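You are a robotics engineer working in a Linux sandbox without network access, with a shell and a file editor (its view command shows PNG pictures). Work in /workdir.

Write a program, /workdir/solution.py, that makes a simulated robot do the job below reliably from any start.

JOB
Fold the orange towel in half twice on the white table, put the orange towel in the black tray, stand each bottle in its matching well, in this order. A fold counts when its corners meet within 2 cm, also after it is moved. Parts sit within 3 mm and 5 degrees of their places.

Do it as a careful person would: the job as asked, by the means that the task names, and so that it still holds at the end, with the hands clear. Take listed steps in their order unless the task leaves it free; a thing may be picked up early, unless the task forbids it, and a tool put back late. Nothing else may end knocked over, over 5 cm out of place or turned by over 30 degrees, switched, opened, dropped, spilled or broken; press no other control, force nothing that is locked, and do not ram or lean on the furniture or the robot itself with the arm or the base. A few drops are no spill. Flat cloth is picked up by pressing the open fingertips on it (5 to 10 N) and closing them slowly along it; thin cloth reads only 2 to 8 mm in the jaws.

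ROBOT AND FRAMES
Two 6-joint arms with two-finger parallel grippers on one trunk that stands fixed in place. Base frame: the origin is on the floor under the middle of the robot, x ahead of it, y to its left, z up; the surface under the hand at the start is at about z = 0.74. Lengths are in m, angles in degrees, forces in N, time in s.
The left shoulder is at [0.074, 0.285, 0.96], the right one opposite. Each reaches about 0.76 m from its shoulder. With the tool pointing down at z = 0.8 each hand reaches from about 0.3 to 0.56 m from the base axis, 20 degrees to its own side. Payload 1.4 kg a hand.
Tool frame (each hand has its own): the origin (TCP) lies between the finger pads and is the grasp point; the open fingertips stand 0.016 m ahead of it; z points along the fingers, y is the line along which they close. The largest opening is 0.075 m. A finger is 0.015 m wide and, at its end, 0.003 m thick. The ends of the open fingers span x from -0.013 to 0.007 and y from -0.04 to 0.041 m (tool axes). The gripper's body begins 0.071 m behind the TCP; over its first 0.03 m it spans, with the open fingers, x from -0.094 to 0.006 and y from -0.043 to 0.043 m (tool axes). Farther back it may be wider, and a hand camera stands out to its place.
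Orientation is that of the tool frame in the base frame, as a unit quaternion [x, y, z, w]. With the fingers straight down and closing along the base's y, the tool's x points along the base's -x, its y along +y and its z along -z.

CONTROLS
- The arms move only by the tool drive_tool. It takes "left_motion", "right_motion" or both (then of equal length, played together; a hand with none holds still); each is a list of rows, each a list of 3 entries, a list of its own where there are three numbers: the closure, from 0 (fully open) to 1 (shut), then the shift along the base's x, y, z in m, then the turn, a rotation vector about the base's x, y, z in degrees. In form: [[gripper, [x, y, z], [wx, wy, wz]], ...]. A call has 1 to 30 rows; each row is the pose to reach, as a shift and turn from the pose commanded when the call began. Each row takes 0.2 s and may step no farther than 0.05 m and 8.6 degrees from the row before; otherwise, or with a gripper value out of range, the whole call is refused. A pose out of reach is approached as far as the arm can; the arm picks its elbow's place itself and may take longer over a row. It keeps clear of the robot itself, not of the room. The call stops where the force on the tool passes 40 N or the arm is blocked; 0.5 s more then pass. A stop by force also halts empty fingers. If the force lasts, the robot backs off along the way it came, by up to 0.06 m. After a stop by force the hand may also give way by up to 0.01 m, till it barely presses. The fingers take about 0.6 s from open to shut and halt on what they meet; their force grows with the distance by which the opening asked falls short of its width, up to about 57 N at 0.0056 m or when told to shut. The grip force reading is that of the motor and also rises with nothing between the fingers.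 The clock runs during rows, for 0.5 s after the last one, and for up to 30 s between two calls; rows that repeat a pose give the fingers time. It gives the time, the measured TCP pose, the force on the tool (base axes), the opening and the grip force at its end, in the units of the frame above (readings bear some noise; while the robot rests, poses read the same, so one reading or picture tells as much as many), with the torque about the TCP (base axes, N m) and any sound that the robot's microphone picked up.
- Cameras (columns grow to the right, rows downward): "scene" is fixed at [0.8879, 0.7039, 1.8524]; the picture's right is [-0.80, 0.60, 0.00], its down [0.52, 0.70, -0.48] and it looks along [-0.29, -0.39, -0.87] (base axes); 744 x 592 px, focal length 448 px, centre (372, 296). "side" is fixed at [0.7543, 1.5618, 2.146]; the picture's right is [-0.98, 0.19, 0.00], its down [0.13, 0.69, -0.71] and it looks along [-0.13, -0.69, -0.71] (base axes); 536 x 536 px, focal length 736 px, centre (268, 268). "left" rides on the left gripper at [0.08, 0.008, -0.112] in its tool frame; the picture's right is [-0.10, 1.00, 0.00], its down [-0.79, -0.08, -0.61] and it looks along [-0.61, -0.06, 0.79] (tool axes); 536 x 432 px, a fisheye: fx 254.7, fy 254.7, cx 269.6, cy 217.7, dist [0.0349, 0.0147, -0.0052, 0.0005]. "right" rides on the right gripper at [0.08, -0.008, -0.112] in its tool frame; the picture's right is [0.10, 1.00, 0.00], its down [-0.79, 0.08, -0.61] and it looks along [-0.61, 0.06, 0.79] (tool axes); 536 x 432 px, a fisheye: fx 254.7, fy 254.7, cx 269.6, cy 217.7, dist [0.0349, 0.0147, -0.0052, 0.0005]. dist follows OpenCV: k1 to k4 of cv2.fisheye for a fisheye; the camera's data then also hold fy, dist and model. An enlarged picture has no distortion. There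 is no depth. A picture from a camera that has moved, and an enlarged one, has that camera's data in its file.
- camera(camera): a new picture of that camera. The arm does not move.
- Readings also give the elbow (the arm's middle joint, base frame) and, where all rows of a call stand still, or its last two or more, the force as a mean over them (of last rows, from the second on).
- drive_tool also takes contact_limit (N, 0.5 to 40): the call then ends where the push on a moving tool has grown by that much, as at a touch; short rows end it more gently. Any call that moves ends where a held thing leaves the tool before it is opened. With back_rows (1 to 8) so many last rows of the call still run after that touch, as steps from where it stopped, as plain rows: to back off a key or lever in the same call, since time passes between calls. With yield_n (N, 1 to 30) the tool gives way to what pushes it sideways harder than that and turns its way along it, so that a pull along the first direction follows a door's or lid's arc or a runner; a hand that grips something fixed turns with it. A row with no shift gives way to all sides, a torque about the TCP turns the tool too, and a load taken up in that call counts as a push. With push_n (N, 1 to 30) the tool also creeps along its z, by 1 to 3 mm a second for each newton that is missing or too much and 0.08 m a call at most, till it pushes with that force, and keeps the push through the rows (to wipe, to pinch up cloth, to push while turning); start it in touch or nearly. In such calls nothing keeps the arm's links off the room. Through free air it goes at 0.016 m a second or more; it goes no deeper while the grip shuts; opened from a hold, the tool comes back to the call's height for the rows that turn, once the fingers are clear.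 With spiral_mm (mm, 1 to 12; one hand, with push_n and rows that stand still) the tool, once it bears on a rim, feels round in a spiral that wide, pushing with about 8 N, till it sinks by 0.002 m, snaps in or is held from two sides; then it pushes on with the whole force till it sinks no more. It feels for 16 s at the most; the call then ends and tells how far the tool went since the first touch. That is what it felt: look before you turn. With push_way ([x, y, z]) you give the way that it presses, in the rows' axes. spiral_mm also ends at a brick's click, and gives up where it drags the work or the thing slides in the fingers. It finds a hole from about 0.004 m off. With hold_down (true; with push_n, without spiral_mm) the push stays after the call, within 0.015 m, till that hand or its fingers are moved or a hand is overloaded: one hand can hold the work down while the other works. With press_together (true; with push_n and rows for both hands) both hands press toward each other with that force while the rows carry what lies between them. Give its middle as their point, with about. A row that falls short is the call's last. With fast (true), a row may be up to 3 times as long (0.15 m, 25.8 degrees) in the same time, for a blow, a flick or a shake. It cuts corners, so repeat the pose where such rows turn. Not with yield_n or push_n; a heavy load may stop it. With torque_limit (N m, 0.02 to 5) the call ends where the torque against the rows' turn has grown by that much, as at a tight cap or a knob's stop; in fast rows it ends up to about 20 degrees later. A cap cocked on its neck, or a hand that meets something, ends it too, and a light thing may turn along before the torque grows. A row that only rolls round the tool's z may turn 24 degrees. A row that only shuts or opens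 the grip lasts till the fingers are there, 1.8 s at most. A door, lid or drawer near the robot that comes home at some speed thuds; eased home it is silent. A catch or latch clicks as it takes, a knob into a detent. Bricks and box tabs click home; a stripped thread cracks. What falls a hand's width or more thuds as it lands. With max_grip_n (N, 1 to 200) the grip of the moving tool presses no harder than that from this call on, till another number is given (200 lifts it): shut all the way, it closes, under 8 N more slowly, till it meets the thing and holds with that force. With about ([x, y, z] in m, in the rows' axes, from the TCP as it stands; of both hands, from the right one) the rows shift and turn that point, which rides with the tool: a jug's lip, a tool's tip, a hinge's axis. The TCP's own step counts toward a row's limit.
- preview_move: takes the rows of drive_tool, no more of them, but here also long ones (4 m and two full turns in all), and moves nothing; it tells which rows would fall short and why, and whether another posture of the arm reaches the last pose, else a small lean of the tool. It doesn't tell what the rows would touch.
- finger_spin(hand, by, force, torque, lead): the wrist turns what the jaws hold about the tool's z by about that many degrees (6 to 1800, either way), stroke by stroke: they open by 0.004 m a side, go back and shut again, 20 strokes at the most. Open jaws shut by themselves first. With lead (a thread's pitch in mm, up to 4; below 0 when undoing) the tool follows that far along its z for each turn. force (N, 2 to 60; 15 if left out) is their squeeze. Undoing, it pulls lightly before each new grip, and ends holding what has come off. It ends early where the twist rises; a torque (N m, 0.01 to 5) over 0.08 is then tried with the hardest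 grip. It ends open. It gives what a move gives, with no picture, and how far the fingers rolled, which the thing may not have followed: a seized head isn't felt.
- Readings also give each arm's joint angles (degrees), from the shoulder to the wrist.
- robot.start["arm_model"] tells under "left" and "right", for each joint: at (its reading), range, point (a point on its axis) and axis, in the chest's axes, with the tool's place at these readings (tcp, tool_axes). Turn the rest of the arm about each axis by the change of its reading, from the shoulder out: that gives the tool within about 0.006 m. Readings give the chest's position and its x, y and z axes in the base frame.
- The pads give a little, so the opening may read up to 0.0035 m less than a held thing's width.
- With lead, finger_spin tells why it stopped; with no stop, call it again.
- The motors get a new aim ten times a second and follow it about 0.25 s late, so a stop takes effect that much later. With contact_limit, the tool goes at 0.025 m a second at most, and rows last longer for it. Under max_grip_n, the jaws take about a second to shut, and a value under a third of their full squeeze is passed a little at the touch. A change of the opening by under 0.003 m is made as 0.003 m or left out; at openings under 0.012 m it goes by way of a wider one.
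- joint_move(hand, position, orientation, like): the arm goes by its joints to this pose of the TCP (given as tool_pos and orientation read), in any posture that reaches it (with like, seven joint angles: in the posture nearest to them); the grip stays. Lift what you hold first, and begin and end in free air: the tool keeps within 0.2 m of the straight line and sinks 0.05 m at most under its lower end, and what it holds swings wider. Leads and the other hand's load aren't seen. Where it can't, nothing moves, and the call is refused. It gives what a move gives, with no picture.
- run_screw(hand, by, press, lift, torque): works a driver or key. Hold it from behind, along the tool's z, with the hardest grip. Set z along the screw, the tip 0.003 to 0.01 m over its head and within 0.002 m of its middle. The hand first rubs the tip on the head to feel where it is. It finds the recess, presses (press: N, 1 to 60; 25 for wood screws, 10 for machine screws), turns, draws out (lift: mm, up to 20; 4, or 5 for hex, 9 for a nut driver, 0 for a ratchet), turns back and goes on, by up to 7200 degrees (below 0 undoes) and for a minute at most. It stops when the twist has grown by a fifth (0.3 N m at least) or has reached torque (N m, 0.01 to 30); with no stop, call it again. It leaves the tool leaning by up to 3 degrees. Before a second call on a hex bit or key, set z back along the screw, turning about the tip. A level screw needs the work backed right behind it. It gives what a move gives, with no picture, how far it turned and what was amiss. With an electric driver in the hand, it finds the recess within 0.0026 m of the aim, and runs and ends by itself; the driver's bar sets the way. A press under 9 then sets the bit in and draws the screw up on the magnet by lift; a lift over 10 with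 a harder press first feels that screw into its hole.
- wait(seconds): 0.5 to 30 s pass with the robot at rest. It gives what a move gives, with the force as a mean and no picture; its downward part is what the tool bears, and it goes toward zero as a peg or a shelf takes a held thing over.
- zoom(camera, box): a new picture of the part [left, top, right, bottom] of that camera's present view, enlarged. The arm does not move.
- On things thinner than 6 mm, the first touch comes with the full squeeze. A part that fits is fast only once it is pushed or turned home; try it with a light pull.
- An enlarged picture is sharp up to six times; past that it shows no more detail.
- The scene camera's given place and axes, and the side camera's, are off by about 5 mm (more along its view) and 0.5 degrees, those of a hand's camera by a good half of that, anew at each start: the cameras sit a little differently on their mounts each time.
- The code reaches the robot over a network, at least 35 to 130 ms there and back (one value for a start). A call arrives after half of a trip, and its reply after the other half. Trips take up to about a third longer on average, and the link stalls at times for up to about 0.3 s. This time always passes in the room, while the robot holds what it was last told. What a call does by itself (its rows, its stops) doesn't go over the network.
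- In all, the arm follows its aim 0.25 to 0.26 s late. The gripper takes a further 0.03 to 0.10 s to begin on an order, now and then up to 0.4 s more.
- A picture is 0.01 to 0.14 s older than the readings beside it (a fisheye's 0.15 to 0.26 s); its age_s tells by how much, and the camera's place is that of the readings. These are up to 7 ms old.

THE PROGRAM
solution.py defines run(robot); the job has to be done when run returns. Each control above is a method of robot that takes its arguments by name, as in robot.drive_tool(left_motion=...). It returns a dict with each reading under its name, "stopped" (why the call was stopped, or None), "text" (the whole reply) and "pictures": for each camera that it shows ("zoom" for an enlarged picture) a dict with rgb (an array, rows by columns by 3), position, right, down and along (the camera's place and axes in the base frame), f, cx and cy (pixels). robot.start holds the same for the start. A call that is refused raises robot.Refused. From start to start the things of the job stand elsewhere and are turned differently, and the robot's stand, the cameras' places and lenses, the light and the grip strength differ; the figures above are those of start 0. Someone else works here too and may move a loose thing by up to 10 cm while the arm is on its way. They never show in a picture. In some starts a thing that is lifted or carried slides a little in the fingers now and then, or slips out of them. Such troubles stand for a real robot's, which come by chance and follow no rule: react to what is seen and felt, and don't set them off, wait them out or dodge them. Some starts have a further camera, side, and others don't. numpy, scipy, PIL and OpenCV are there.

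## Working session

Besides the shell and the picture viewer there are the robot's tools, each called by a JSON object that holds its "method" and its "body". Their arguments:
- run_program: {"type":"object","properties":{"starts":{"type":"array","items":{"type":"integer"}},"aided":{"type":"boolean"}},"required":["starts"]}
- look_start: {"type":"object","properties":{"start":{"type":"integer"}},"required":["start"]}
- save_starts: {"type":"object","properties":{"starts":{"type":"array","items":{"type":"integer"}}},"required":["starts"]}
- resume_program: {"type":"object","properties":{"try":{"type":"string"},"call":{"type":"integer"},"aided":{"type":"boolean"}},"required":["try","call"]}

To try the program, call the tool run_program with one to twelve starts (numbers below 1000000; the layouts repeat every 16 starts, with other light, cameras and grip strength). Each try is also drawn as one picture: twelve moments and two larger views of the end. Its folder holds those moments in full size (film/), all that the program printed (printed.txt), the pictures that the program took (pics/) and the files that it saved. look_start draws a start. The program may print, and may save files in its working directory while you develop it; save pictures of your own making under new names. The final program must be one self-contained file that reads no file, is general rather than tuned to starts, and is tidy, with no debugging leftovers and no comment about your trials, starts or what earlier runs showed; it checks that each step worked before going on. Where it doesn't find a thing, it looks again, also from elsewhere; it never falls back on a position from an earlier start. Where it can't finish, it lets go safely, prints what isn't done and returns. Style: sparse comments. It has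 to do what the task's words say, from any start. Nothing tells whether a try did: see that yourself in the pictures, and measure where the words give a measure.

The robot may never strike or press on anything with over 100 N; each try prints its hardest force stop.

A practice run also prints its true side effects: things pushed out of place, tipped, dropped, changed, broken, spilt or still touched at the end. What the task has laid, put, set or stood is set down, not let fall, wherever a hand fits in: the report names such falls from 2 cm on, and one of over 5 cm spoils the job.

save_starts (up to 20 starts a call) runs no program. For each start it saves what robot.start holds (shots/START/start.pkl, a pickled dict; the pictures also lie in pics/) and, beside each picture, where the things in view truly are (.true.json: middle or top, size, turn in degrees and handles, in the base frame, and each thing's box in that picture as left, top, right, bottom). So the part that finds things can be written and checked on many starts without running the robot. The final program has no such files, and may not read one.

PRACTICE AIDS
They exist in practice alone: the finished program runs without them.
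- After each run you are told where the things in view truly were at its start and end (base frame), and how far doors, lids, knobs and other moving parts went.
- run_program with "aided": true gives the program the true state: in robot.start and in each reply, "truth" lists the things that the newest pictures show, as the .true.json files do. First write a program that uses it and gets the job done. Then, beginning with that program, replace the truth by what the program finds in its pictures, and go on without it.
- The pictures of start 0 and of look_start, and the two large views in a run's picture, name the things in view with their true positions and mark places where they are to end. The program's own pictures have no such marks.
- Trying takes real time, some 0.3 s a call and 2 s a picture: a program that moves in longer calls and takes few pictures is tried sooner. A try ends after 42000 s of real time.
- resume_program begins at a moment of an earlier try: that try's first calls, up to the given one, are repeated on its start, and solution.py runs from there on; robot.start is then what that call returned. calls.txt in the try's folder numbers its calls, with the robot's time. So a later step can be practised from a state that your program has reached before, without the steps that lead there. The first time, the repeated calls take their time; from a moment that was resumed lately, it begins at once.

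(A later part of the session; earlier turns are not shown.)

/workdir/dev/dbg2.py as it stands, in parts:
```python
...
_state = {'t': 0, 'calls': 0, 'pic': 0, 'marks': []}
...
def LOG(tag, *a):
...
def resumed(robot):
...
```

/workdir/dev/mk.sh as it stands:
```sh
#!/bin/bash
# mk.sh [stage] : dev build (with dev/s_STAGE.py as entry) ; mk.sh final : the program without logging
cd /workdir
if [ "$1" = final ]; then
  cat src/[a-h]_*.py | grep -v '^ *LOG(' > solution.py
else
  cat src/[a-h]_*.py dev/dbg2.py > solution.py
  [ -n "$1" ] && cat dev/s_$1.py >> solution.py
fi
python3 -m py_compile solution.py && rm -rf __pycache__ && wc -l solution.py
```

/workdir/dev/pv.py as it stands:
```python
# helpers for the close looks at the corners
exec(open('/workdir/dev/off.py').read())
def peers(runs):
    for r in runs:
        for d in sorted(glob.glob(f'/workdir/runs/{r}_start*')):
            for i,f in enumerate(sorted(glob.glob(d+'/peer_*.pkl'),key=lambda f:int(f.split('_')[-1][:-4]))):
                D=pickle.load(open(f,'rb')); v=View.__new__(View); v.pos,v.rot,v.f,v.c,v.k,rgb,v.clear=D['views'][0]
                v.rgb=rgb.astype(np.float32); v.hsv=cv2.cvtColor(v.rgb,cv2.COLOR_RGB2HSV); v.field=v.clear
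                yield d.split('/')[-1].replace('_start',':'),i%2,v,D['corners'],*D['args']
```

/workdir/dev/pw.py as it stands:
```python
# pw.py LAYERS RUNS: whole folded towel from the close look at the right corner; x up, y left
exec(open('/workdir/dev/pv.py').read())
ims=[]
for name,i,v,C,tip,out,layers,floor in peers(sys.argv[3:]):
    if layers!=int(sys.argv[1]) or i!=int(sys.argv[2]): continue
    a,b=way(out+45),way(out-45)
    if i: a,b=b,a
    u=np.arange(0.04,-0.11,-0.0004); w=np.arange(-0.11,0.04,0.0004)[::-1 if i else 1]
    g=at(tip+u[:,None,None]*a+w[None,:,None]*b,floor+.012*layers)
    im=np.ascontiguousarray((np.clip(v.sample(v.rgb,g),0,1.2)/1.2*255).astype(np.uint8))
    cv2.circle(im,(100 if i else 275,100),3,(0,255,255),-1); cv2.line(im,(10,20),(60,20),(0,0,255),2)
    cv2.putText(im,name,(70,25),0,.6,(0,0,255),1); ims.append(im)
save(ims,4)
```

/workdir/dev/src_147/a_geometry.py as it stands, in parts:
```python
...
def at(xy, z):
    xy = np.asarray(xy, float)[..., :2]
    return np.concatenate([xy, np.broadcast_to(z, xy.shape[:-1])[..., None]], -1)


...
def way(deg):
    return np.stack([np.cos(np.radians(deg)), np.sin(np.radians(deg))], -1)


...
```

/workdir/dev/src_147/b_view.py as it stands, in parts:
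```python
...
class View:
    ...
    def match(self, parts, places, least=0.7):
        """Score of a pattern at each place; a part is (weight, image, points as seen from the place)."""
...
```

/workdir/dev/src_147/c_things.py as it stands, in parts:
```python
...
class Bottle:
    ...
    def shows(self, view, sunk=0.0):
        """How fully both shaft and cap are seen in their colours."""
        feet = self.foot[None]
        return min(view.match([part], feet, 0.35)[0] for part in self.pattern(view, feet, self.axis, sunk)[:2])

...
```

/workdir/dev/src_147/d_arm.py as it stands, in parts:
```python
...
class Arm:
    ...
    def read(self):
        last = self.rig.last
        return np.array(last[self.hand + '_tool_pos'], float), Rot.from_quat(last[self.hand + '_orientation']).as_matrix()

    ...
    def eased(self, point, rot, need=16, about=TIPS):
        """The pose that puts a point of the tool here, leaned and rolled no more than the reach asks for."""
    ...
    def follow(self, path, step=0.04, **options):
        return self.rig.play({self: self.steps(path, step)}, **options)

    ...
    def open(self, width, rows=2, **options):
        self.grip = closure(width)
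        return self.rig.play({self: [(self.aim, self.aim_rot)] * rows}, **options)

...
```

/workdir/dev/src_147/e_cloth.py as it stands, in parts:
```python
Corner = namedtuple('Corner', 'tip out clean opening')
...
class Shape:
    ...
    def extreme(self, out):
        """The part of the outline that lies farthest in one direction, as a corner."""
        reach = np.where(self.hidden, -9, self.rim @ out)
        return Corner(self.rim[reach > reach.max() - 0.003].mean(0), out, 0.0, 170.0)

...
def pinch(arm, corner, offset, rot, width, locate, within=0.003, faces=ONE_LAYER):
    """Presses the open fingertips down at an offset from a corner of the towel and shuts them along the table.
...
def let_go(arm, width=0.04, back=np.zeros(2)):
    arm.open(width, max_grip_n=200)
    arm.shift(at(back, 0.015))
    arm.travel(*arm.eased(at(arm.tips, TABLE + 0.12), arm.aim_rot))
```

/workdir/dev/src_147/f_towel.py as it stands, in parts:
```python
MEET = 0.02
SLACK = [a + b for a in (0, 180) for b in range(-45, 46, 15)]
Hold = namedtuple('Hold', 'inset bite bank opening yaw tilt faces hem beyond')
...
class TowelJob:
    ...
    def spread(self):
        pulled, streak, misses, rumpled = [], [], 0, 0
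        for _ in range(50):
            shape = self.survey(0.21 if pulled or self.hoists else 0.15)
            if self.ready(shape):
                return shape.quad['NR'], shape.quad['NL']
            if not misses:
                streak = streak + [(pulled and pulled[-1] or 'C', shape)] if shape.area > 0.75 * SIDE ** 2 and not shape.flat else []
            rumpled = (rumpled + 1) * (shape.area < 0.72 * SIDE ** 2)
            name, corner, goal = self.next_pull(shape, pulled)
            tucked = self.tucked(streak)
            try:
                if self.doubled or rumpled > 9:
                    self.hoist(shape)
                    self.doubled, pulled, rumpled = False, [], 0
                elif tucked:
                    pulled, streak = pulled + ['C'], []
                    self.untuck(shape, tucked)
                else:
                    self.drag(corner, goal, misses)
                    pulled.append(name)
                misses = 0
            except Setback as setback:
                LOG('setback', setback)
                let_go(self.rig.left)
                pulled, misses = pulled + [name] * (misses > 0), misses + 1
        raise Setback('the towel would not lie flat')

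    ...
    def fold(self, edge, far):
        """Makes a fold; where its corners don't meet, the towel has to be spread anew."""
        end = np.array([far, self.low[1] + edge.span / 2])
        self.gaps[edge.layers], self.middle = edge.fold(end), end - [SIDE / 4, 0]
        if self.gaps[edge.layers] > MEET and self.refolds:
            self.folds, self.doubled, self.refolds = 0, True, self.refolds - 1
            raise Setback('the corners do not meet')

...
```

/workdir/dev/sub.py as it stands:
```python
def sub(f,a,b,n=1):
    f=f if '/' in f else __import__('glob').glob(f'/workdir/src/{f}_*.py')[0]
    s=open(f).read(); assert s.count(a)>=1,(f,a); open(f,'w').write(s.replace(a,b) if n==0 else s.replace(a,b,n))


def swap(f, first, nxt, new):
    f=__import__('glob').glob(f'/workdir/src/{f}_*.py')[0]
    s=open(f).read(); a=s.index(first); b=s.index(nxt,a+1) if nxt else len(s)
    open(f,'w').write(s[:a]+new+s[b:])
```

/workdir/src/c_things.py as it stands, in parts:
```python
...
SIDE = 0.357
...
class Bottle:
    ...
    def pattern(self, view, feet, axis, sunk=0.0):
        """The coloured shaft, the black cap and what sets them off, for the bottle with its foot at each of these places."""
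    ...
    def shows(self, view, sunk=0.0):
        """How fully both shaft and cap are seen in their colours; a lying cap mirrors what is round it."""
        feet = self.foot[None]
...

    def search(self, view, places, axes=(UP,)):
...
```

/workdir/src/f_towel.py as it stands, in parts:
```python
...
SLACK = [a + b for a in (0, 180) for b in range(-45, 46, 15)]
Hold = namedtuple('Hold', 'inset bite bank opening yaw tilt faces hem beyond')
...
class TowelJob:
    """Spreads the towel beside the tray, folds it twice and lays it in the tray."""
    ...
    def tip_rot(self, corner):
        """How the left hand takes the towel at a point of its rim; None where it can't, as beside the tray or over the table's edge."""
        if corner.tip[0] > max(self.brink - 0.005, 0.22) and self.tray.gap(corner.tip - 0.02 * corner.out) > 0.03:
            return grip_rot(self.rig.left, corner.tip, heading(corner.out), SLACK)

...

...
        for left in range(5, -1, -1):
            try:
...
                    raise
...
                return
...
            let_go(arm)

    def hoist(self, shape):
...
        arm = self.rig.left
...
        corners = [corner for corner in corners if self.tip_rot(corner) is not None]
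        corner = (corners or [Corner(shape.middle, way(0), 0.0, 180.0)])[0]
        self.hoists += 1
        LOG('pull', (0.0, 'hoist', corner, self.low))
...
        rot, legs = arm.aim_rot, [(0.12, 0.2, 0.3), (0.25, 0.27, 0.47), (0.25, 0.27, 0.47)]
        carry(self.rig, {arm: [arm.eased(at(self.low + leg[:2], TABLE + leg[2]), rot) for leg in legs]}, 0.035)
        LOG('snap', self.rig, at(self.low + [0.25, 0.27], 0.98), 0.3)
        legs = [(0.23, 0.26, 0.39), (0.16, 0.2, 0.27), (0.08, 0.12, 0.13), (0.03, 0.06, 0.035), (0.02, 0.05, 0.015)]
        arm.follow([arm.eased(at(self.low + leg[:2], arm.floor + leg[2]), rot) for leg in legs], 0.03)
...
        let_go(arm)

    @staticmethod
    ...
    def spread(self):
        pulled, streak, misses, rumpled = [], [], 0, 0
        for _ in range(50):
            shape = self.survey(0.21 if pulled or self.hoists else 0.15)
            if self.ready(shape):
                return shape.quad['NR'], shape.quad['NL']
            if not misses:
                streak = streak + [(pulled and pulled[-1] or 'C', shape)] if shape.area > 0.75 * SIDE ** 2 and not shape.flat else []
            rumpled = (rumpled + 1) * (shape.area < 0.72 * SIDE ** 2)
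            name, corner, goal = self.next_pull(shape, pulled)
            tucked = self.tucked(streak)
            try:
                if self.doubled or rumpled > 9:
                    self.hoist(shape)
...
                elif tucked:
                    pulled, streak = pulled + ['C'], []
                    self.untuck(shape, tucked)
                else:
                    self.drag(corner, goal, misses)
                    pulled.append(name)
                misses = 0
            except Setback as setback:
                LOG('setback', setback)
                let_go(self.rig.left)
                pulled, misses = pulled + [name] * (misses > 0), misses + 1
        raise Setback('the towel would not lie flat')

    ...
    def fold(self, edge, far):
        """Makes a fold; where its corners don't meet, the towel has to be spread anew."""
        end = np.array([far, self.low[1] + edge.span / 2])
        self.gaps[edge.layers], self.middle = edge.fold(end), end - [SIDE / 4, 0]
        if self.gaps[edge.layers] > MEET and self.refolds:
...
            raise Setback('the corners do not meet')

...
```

```bash
cd /workdir && python3 - <<'E'
exec(open('dev/sub.py').read())
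swap('f','    def hoist(self','        rot, legs = arm.aim_rot, [(0.12','''    def peel(self, corner):
        """Pinches up the top layer alone if it can; the jaws are set wider or narrower by how much cloth they last caught."""
        arm, width = self.rig.left, 0.034
        for left in range(5, -1, -1):
            try:
                pinch(arm, corner, -0.04 * corner.out, self.tip_rot(corner), width, None, 1)
            except Setback:
                if not left or arm.grip < 0.9:
                    raise
            if 0.001 < arm.width < SINGLE or arm.width > SINGLE and left < 2:
                return
            width += 0.005 if arm.width < SINGLE else -0.004
            let_go(arm)

    def hoist(self, shape):
        """Hangs the towel from one layer at its rim, so that the layers fall apart, and lays it down trailing."""
        arm = self.rig.left
        corners = [shape.extreme(way(out)) for out in np.roll((45, 225, 135, 315), -self.hoists)]
        corners = [corner for corner in corners if self.tip_rot(corner) is not None]
        corner = (corners or [Corner(shape.middle, way(0), 0.0, 180.0)])[0]
        self.hoists += 1
        LOG('pull', (0.0, 'hoist', corner, self.low))
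        self.peel(corner)
''')
sub('f','MEET = 0.02\n','MEET, SINGLE = 0.02, 0.0056\n')
sub('f',"""        arm.follow([arm.eased(at(self.low + leg[:2], arm.floor + leg[2]), rot) for leg in legs], 0.03)
        let_go(arm)
        self.middle = self.low + 0.18
""","""        arm.follow([arm.eased(at(self.low + leg[:2], arm.floor + leg[2]), rot) for leg in legs], 0.03)
        LOG('hung', arm.width)
        self.middle, self.doubled = self.low + 0.18, arm.width > SINGLE
        let_go(arm)
""")
sub('f',"self.doubled, pulled, rumpled = False, [], 0","pulled, rumpled = [], 0")
sub('f',"self.folds, self.doubled, self.refolds = 0, True, self.refolds - 1","self.folds, self.hoists, self.doubled, self.refolds = 0, 0, True, self.refolds - 1")
sub('c','''        feet = self.foot[None]
        return min(view.match([part], feet, 0.35)[0] for part in self.pattern(view, feet, self.axis, sunk)[:2])
''','''        feet = self.foot[None]
        shaft, cap = (view.match([part], feet, 0.35)[0] for part in self.pattern(view, feet, self.axis, sunk)[:2])
        return min(shaft, cap + 0.35 * (not self.upright and self.colour != 'white'))
''')
sub('c','are seen in their colours."""','are seen in their colours; a lying cap mirrors what is round it."""')
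E
cat > dev/s_pl.py <<'E'


def stage(robot):
    rig, tray = resumed(robot)
    _state['most'] = 330
    job, arm = TowelJob(rig, tray), rig.left
    job.middle = np.array([max(job.brink + 0.15, 0.41) - SIDE / 4, job.low[1] + 0.12])
    job.doubled = True
    job.spread()
E
bash dev/mk.sh pl
```

```text
2207 solution.py
```

{"method": "resume_program", "body": {"try": "147_start190", "call": 238, "aided": true}}

```text
start 190: the program ran to its end; ended at 895 s after 331 calls; force stops 0; side effects: none; picture: runs/149_start190/film.png
truly, at the start (base frame, m): orange towel middle [0.505, 0.301, 0.761], its own corners [[0.462, 0.36, 0.743], [0.394, 0.252, 0.743], [0.676, 0.253, 0.745], [0.519, 0.42, 0.744]], 30% lying open; white table top [0.65, 0.115, 0.74], turned -90.0 degrees; black tray top [0.47, -0.108, 0.744], turned -90.0 degrees; glaze bottle middle [0.437, -0.388, 0.795], turned -154.0 degrees; polish bottle middle [0.514, -0.387, 0.795], turned -126.0 degrees; sealant bottle middle [0.534, -0.306, 0.79], turned -42.0 degrees; compound bottle middle [0.339, -0.334, 0.79], turned 60.0 degrees; wax bottle middle [0.788, -0.207, 0.785], turned 98.0 degrees; black tray middle [0.47, -0.075, 0.755], turned -90.0 degrees
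truly, at the end (base frame, m): orange towel middle [0.487, 0.294, 0.752], its own corners [[0.36, 0.152, 0.753], [0.621, 0.297, 0.743], [0.654, 0.344, 0.743], [0.362, 0.152, 0.759]], 38% lying open; white table top [0.65, 0.115, 0.74], turned -90.0 degrees; black tray top [0.47, -0.108, 0.744], turned -90.0 degrees; glaze bottle middle [0.437, -0.388, 0.795], turned -154.0 degrees; polish bottle middle [0.514, -0.387, 0.795], turned -126.0 degrees; sealant bottle middle [0.534, -0.306, 0.79], turned -42.0 degrees; compound bottle middle [0.339, -0.334, 0.79], turned 60.0 degrees; wax bottle middle [0.788, -0.207, 0.785], turned 98.0 degrees
```

```bash
cd /workdir; d=$(ls -d runs/[0-9]* | sort -V | tail -1); echo $d; grep -v -E 'snap|hover|shut|mount' $d/log.txt | cut -c1-140 | head -90; python3 dev/pulls.py $(basename $d | cut -c1-3)
```

```text
runs/149_start190
[6 p2] shape 0.2662 0.0000 (((499 303) (490 307) (491 298) (485 306)) 0.2700)
[6 p2] pull 0.0000 L [0.497  0.3135] 0.0000 [0.6552 0.6517]
[6 p2] pull 0.0000 hoist [0.5136 0.3075] 0.0000 [0.3752 0.1317]
[12 p3] touch left floor 0.7473 miss [-0.5 -2. ] True (-2.0000 0.4000 9.4000)
[14 p3] held left 0.0000
[23 p4] touch left floor 0.7471 miss [-2.8 -0.8] True (-6.2000 -0.5000 10.0000)
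[24 p4] call left  [ 4.1  0.9 24.2] 0.9000 stopped in row 6 (left hand): the held thing left the tool; the commanded pose is now the measure
[26 p4] held left 0.0055
   raw [[641, 412, 1218], [661, 368, 881], [631, 424, 871], [631, 418, 1204]]
[29 p5] hung 0.0044
[38 p7] shape 0.2644 0.0000 (((316 93) (571 293) (563 339) (324 99)) 0.2800)
[38 p7] pull 0.0000 L [0.5154 0.3874] 0.0000 [0.6552 0.6517]
[44 p8] touch left floor 0.7454 miss [-1.6 -0.4] True (-1.2000 0.1000 7.9000)
[46 p8] call left  [-2.9 -1.3 23.5] 1.6000 stopped in row 6 (left hand): the held thing left the tool; the commanded pose is now the measure
[48 p8] held left 0.0106
[58 p10] shape 0.2570 0.0000 (((428 401) (712 534) (714 596) (437 404)) 0.2800)
[58 p10] pull 0.0000 NR [0.4321 0.4156] 0.0035 [0.3752 0.1667]
[64 p11] touch left floor 0.7391 miss [-3.3 -3.2] True (-5.6000 -2.4000 5.2000)
[67 p11] held left 0.0106
[77 p13] shape 0.2698 0.0000 (((371 140) (617 367) (595 414) (374 145)) 0.2900)
[77 p13] pull 0.0000 FL [0.5586 0.47  ] 1.0000 [0.6885 0.6088]
[85 p15] touch left floor 0.7377 miss [ 7.1 20.3] False (-0.9000 -1.1000 5.1000)
[90 p16] touch left floor 0.7377 miss [-1.4 -7.5] False (1.0000 -0.7000 6.1000)
[95 p17] touch left floor 0.7375 miss [ 1.6 -0.4] False (-2.6000 -0.3000 5.0000)
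[98 p17] held left 0.0000
[98 p17] setback the fingers did not catch the towel
[107 p19] shape 0.2699 0.0000 (((371 140) (617 367) (594 414) (374 145)) 0.2900)
[107 p19] pull 0.0000 FL [0.5594 0.4716] 0.9090 [0.6885 0.6088]
[113 p20] touch left floor 0.7441 miss [-0.7 -4.1] True (-4.2000 -1.7000 8.1000)
[115 p20] held left 0.0106
[125 p22] shape 0.2538 0.0000 (((447 332) (737 501) (712 543) (454 335)) 0.2700)
[125 p22] pull 0.0000 FR [0.5883 0.3563] 1.0000 [0.7451 0.1554]
[133 p24] touch left floor 0.7369 miss [ 16.4 -20.4] False (-1.8000 0.5000 3.7000)
[138 p25] touch left floor 0.7368 miss [-8.   6.8] False (-1.7000 -0.4000 5.6000)
[143 p26] touch left floor 0.7367 miss [5.  3.5] False (-4.8000 -0.4000 5.4000)
[146 p26] held left 0.0000
[146 p26] setback the fingers did not catch the towel
[155 p28] shape 0.2532 0.0000 (((447 332) (737 501) (712 543) (454 335)) 0.2700)
[155 p28] pull 0.0000 FR [0.5844 0.3518] 1.0000 [0.7451 0.1554]
[161 p29] touch left floor 0.7407 miss [-3.5  0.9] True (-3.7000 -0.5000 7.9000)
[164 p29] held left 0.0095
[174 p31] shape 0.2760 0.0000 (((642 95) (750 430) (709 447) (648 106)) 0.2800)
[174 p31] pull 0.0000 NL [0.6454 0.4727] 0.1565 [0.3952 0.6417]
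[180 p32] touch left floor 0.7459 miss [-11.3   0.7] True (-4.0000 -0.8000 4.8000)
[183 p32] held left 0.0042
[193 p34] shape 0.2788 0.0000 (((576 340) (498 668) (432 667) (575 355)) 0.2900)
[193 p34] pull 0.0000 FL [0.4943 0.6831] 0.4303 [0.6885 0.6088]
[199 p35] touch left floor 0.7408 miss [ 0.5664 -0.7077] True (-0.1000 -0.2000 4.8000)
[202 p35] held left 0.0055
[212 p37] shape 0.2842 0.0000 (((536 320) (698 548) (656 619) (541 332)) 0.3000)
[212 p37] pull 0.0000 NR [0.5454 0.3258] 0.1465 [0.3752 0.1667]
[218 p38] touch left floor 0.7351 miss [-0.4  1.8] True (-1.4000 -0.9000 7.0000)
[220 p38] call left  [-2.6  0.3 14.3] 0.8000 stopped in row 7 (left hand): the held thing left the tool; the commanded pose is now the measu
[222 p38] held left 0.0099
[232 p40] shape 0.3099 0.0000 (((368 168) (631 377) (593 439) (374 175)) 0.3300)
[232 p40] pull 0.0000 FR [0.4955 0.1982] 0.9274 [0.7451 0.1554]
[232 p40] pull 0.0000 hoist [0.371  0.1737] 0.0000 [0.3752 0.1317]
[238 p41] touch left floor 0.7460 miss [-0.2825  0.1197] True (-1.0000 1.8000 12.9000)
[240 p41] held left 0.0046
   raw [[604, 361, 1181], [669, 323, 974], [686, 364, 973], [594, 379, 1181]]
[243 p42] hung 0.0044
[252 p44] shape 0.3420 0.0000 (((372 144) (561 262) (603 310) (355 160)) 0.3500)
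[252 p44] pull 0.0000 L [0.5668 0.4392] 0.0000 [0.6552 0.6517]
[258 p45] touch left floor 0.7430 miss [-1.19    0.1679] True (-2.4000 -0.3000 4.6000)
[261 p45] held left 0.0044
[271 p47] shape 0.3485 0.0000 (((510 329) (680 439) (777 557) (514 329)) 0.3600)
[271 p47] pull 0.0000 NR [0.5289 0.3353] 0.5359 [0.3752 0.1667]
[277 p48] touch left floor 0.7361 miss [-0.81   -0.7351] True (2.9000 1.2000 2.7000)
[280 p48] held left 0.0095
[290 p50] shape 0.3690 0.0000 (((360 152) (621 297) (654 344) (362 152)) 0.3800)
[290 p50] pull 0.0000 FL [0.5991 0.4713] 0.7379 [0.6885 0.6088]
[298 p52] touch left floor 0.7384 miss [11.1 12.7] False (-3.4000 -1.2000 6.5000)
[303 p53] touch left floor 0.7388 miss [-6.5 -4.7] False (-0.8000 -1.4000 4.8000)
[308 p54] touch left floor 0.7386 miss [ 9.  -1.7] False (-3.5000 -1.4000 4.2000)
[313 p55] touch left floor 0.7387 miss [-5.3  1.6] False (-1.0000 -0.5000 3.9000)
[316 p55] held left 0.0000
[316 p55] setback the fingers did not catch the towel
[325 p57] shape 0.3699 0.0000 (((360 152) (621 297) (654 344) (362 152)) 0.3800)
[325 p57] pull 0.0000 FL [0.599  0.4728] 0.6467 [0.6885 0.6088]
[330 p58] crash Traceback (most recent call last):
  File "solution.py", line 2180, in run
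    globals().get('stage', _run)(Proxy(robot))
    ~~~~~~~~~~~~~~~~~~~~~~~~~~~~^^^^^^^^^^^^^^
  File "solution.py", line 2207, in stage
    job.spread()
    ~~~~~~~~~~^^
  File "solution.py", line 1381, in spread
    self.drag(corner, goal, misses)
    ~~~~~~~~~^^^^^^^^^^^^^^^^^^^^^^
  File "solution.py", line 1291, in drag
```

View /tmp/m.png

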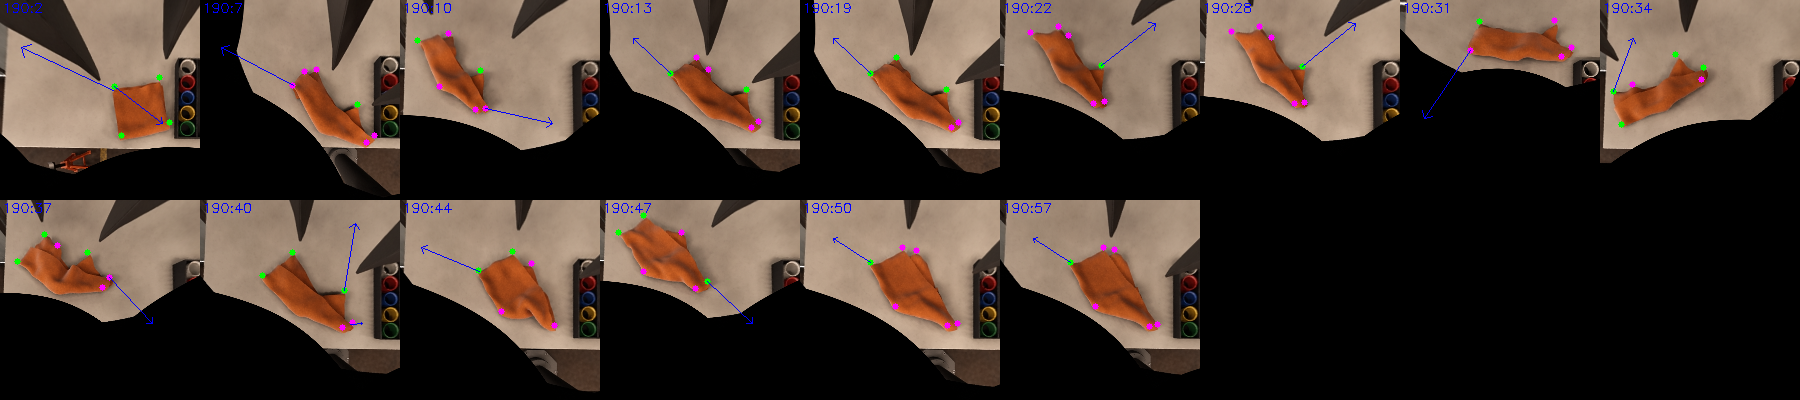

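```bash
cd /workdir && cat dev/s_rub.py; echo ------; cat dev/s_ir.py; for k in rub ir; do pat=$(sed -n '8p' dev/s_$k.py); for d in runs/[01]*; do if tail -n $(wc -l < dev/s_$k.py) $d/solution.py 2>/dev/null | cmp -s - dev/s_$k.py; then echo "== $k $d"; grep -v raw $d/log.txt | cut -c1-150 | tail -22; fi; done; done
```

```text
def corners(rig):
    rig.robot.camera(camera='left')
    return _state['corners'].copy()


def stage(robot):
    rig, tray = resumed(robot)
    arm = rig.left
    arm.travel(*arm.eased(np.array([0.4, 0.3, 0.95]), tool_rot(0)), MAX_OPEN)
    for depth, inset, move in ((0.0, (0.05, -0.04), (0.02, 0)), (0.0, (0.05, -0.04), (-0.02, 0)), (-0.005, (0.05, -0.04), (0.02, 0)), (-0.005, (0.03, -0.03), (-0.02, 0)),
                               (0.004, (0.04, -0.03), (0.0, -0.015)), (0.004, (0.04, -0.03), (0.0, 0.015)), (0.002, (0.07, -0.05), (0.05, 0))):
        C = corners(rig)
        p = C[2, :2] + inset
        rot = tool_rot(0)
        pose = lambda xy, z: (at(xy, z) - rot @ TIPS, rot)
        arm.travel(*pose(p, 0.79), 0.0)
        arm.follow([pose(p, 0.765)], 0.01)
        arm.follow([pose(p, 0.746 + depth)], 0.005)
        a, f = arm.tips, rig_force(arm)
        arm.follow([pose(p + move, 0.746 + depth)], 0.004)
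        b = arm.tips
        arm.follow([pose(p + move, 0.82)], 0.02)
        D = corners(rig)
        LOG('rub', depth, move, 'z', a[2], f, 'went', 1000 * (b - a), 'corners', (1000 * (D - C)[:, :2]).round().astype(int).tolist())
------
exec(open('/workdir/dev/x_new.py').read())


def stage(robot):
    rig, tray = resumed(robot)
    job = TowelJob(rig, tray)
    job.middle = np.array([0.33, 0.106])
    shape, box = job.measure(SIDE / 2)
    FL, FR = box[2], box[3]
    across = heading(FL - FR)
    u, v = way(across - 90), way(across)
    L, R = rig.left, rig.right
    mid = box.mean(0)
    def put(arm, xy, z, yaw, first=False):
        pose = arm.eased(at(xy, z), tool_rot(yaw, 20))
        if first:
            arm.travel(*pose, 0.0 if arm is L else 0.0)
        else:
            arm.follow([pose], 0.008)
    L.park()
    p = FR - 0.018 * u + 0.016 * v
    put(R, p, TABLE + 0.07, across, True)
    sag = (R.aim - R.pos)[:2]
    put(R, p + sag, TABLE + 0.004, across)
    LOG('press', R.tips, R.force); snap(rig, mid, 0.76, 0.13)
    put(R, p + sag, TABLE + 0.07, across); snap(rig, mid, 0.76, 0.13)
    put(R, p + sag, TABLE + 0.004, across)
    q = FL - 0.09 * u - 0.02 * v
    put(L, q, TABLE + 0.07, across - 180, True)
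    sag = (L.aim - L.pos)[:2]
    put(L, q + sag, TABLE + 0.011, across - 180)
    LOG('press', L.tips, L.force); snap(rig, mid, 0.76, 0.13)
    put(L, q + sag + 0.07 * u, TABLE + 0.011, across - 180)
    LOG('press', L.tips, L.force); snap(rig, mid, 0.76, 0.13)
    put(L, q + sag + 0.07 * u, TABLE + 0.07, across - 180)
    R.shift(UP * 0.08); R.park(); L.park()
    snap(rig, mid, 0.76, 0.13)
== rub runs/033_start3
[0 p0] crash Traceback (most recent call last):
  File "solution.py", line 1123, in run
    globals().get('stage', _run)(Proxy(robot))
    ~~~~~~~~~~~~~~~~~~~~~~~~~~~~^^^^^^^^^^^^^^
  File "solution.py", line 1135, in stage
    rig, tray = resumed(robot)
                ~~~~~~~^^^^^^^
  File "solution.py", line 1108, in resumed
    rig = Rig(robot)
  File "solution.py", line 580, in __init__
    self.left, self.right = Arm(self, 'left'), Arm(self, 'right')
                            ~~~^^^^^^^^^^^^^^
  File "solution.py", line 423, in __init__
    self.white, self.floor = balance(start['pictures'][hand]['rgb']), TABLE
                                     ~~~~~~~~~~~~~~~~~^^^^^^
KeyError: 'left'

== rub runs/034_start3
[8 p2] rub 0.0000 (0.0200 0) z 0.7505 (-0.5000 0.3000 1.0000) went [13.5 -0.8 -0.4] corners ((-1 2) (-1 1) (13 3) (13 2))
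[15 p4] rub 0.0000 (-0.0200 0) z 0.7504 (0.2000 0.4000 1.9000) went [-13.2   1.5  -0.4] corners ((1 -1) (1 0) (-14 -3) (-14 -2))
[22 p6] rub -0.0050 (0.0200 0) z 0.7485 (-2.3000 -1.2000 6.1000) went [ 9.6 -2.8  0.1] corners ((0 0) (0 0) (10 2) (10 1))
[29 p8] rub -0.0050 (-0.0200 0) z 0.7486 (-4.7000 0.1000 4.8000) went [-7.1  3.   0.1] corners ((0 0) (0 0) (-10 -2) (-10 -1))
[36 p10] rub 0.0040 (0.0000 -0.0150) z 0.7521 (-2.1000 -0.5000 1.8000) went [ -0.9 -14.   -1. ] corners ((0 0) (0 0) (-1 -5) (0 -5))
[43 p12] rub 0.0040 (0.0000 0.0150) z 0.7541 (-0.3000 -0.3000 0.4000) went [-0.8 13.5 -2. ] corners ((0 0) (0 0) (1 9) (1 8))
[50 p14] rub 0.0020 (0.0500 0) z 0.7524 (-0.1000 -1.0000 1.3000) went [46.2 -0.8 -0.9] corners ((-6 20) (-7 20) (54 12) (52 12))
[50 p14] end 216.9000
== ir runs/075_start5
[3 p1] mount left [-2. -0.  0.] 0.9667
[6 p2] shape 0.2557 0.0000 (((410 194) (415 197) (396 189) (407 198)) 0.2700)
[6 p2] oblong (0.1819 0.1889) 0.9485 95.6812
[7 p3] snap ALL 21 (407 198 743) ((3 -4 5) (8 -1 18) (-11 -9 31))
[10 p3] press [0.4237 0.0434 0.7561] [ 0.1 -0.9  3.3]
[11 p4] snap ALL 21 (407 198 743) ((3 -4 5) (8 -1 18) (-12 -8 31))
[13 p5] snap ALL 21 (407 198 743) ((3 -4 5) (8 -1 18) (-12 -8 31))
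[16 p5] press [0.3366 0.1804 0.7528] [-1.  -0.6  3.8]
[17 p6] snap ALL 23 (407 198 743) ((3 -4 5) (8 -1 18) (-14 -7 32))
[18 p6] press [0.4001 0.1858 0.7522] [-2.8 -0.7  1.2]
[19 p7] snap ALL 21 (471 174 743) ((1 -4 5) (6 -4 19) (-15 0 31))
[24 p8] snap ALL 21 (471 175 743) ((1 -5 5) (7 -4 18) (-14 -1 30))
[24 p8] end 400.4000
```

```bash
cd /workdir && for s in 182 185 194 200; do echo "== $s"; grep -E '\] (shape|pull|stage fold1|setback the towel would)' runs/147_start$s/log.txt | awk '$3=="shape"{printf " %d", $4*100} $3=="pull"{if ($5=="hoist") printf "H"; else if ($5=="untuck") printf "U"} $3=="stage"{print " FOLD " $2} $3=="setback"{print " X " $2}'; echo; done
```

```text
== 182
 33 76 83 76 91 93 FOLD p29]
 51H 26 28 29 45 45 50 48 50 48 49H 34 36 42 41 43 42 38 38 36 41H 38 38 50 53 76 75 78 69 75 72 79 81U 53 51 50 51 52 47 52 51 54 51 54H 31 32 34 37 39 52 42 X p217]
 40 35 44 43 67 69 69 79 85 77U 59 62 58 66 63 66 65 64 61 65 64H 32 32 33 33 43 71 63 63 94 91 FOLD p316]
 50H 35 42 41 41 41 39 45 46 51 50H 30 41 39 48 46 49 48 49 46 46H 39 40 43 42 44 43 42 43 43 42H 29 31 33 35 36 41 49 49 48 50H 34 33 33 32 33 33 48 45 51 X p510]
 51 51 56 55 51 57 56 55 60 59H 31 33 45 48 49 49 49 49 46 50H 31 30 28 40 39 42 40 42 40 42H 34 35 45 45 42 45 48 44 48 52H 35 36 37 41 43 45 48 55 58 47H X p674]
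 26 26 36 43 46 45 47 48 47 49H 43 42 44 53 51 60 68 67 70 75 70 84 70 89 69 84 75 92 94 FOLD p773]
 51H 30 31 38 38 39 40 40 40 41 39H 31 32 35 40 44 46 45 56 55 52H 34 37 38 42 45 43 41 47 47 45H 35 37 47 49 46 42 49 47 50 47H 32 36 40 43 43 37 38 42 44 X p964]
 44 42 45 45 47 47 43 43 45 48H 33 34 33 34 34 34 44 44 42 44H 31 33 39 39 48 49 49 49 50 50H 37 38 38 37 39 35 39 42 43 43H 29 35 40 47 77 89 88 88 84 80 X p1133]
 79 80 85 82 83 78 79 80 75 88 90 92 FOLD p1166]
 51 48 26 26
== 185
 32 58 82 90 90 89 91 FOLD p36]
 51 46 26H 19 22 20 19 21 19 20 26 23 26H 24 23 24 24 25 23 24 24 25 25H 27 27 30 30 30 29 30 39 46 48H 33 33 32 34 34 37 36 29 37 33H 26 30 31 28 28 28 29 32 34 X p262]
 33 33 34 32 34 34 32 35 35 34H 37 34 40 40 38 51 40 43 41 42H 25 25 27 27 48 49 43 46 49 51H 24 23 31 33 34 37 37 38 41 42H 31 41 46 54 82 82 78U 54 52 54 70 X p433]
 67 72 79 86U 60 62 69 85 86 83 92 86 90U 67 67 68 81 91 92 87 93 90 86 92 FOLD p506]
 50 48 26 26
== 194
 29 61 73 94 94 91 92 64 95 95 FOLD p42]
 49H 27 29 32 33 34 34 34 35 34 34H 23 25 26 28 30 30 30 28 29 30H 19 23 22 24 24 24 25 24 24 25H 29 30 36 79 74 74 81 78U 44 31 44 52 52 53 51 55 53 53 56H 36 X p238]
 37 54 57 55 60 54 65 71 69 71H 38 37 42 45 59 73 75 74 74 73 76 73 91 86 86U 78 74 70 72 91 85 84U 61 63 63 66 69 86 91 89 89U 77 81 87 93 94 89 93 93 97 89 91 93 FOLD p400]
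 49H 39 42 41 41 42 41 41 41 29 41H 31 32 35 35 35 35 35 36 35 36H 26 30 35 35 31 35 34 36 38 37H 35 33 34 35 36 37 36 36 37 51H 23H 29 37 51 53 48 53 55 51 X p596]
 54 53 54 58 56 53 53 60 60 59H 28 31 52 52 49 55 59 56 54 54H 40 45 42 52 63 59 72 68 77 79 76 69 78 71 75 80U 57 59 61 66 62 68 85 69 64 66 73 89 74 71 76 X p749]
 88 74 71 81 87 90 86 88 90U 64 64 64 62 79 84 85U 56 56 54 59 48 55 60 59 56 62 84 88U 60 61 91 75 75 89U 61 65 68 63 74 89 85U 65 66 72 71 71 66 68 72 86 87U 68 64 67 74 89 X p914]
 95 FOLD p915]
 49 49 25H 18 19 18 22 20 20 20 23 24 24H 35 34 37 48 54 45 48 47 52 45H 26 30 28 30 52 46 46 54 59 48H 29 32 36 37 38 37 38 39 39 38H 29 31 32 38 52 41 39 71 71 X p1137]
 66 56 64 71 70 63 65 93 86 87 82 85U 51 49 47 55 52 56 57 57 65 62 64H 32 32 32 33 35 35 35 36 34 37H 32 33 33 34 33 34 34 36 36 36H 37 43 46 54 49 51 73 64 X p1301]

== 200
 37 62 72 92 87 94 FOLD p30]
 51H 33 36 39 38 38 37 35 40 40 41H 29 27 31 29 30 33 34 37 34 34H 35 35 37 40 42 42 42 42 43 42H 44 57 62 66 66 66 66 63 63 62H 43 44 46 46 76 79U 49 49 48 51 X p232]
 67 66 68 69 83 83 87U 59 60 55 58 60 63 61 65 62 64 64H 33 34 34 32 43 45 60 61 57 61H 29 31 30 33 35 33 35 34 34 36H 31 33 32 44 45 76 86 85U 51 80 63 92 84 86 X p399]
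 90 73 92 77 91 91 95 90 93 89 92 FOLD p430]
 51 49 27 26
```

```bash
cd /workdir && awk '/^\[19[5-9] /{f=1} /^\[22[0-9] /{f=0} f' runs/147_start188/log.txt | cut -c1-170; python3 dev/pw.py 2 0 147
```

```text
[199 p49] touch right floor 0.7503 miss [-0.9144  1.4708] False (-1.4000 -1.4000 5.3000)
[200 p49] shut right [ 8.4 10.9 11.1] (2.1000 4.8000 1.6000)
[201 p49] held right 0.0048
[205 p50] hover left [-16.1 -12.9]
[207 p50] call left  [ 1.5 -0.   9.8] 0.7000 stopped in row 5 (left hand): the force on the tool passed its limit at 40 N (the readings are from after the stop); the comm
[209 p51] touch left floor 0.7415 miss [-5.   2.5] False (-1.1000 -0.7000 0.9000)
[214 p52] touch left floor 0.7408 miss [1.6 0.4] False (-1.8000 -0.3000 6.4000)
[215 p52] shut left [ 6.4 -1.1  5.7] (-2.4000 -0.4000 6.2000)
[216 p52] held left 0.0060
[216 p52] insets (0.0236 0.0284) 0.1586 87.7359 (27.7709 28.4403)
   raw [[379, 294, 793], [709, 305, 753], [698, 304, 749], [374, 286, 761]]
[217 p53] snap (374 286 761) (5 8 32) (698 304 749) (11 1 4)
   raw [[326, 301, 956], [521, 285, 754], [510, 285, 750], [317, 296, 925]]
```

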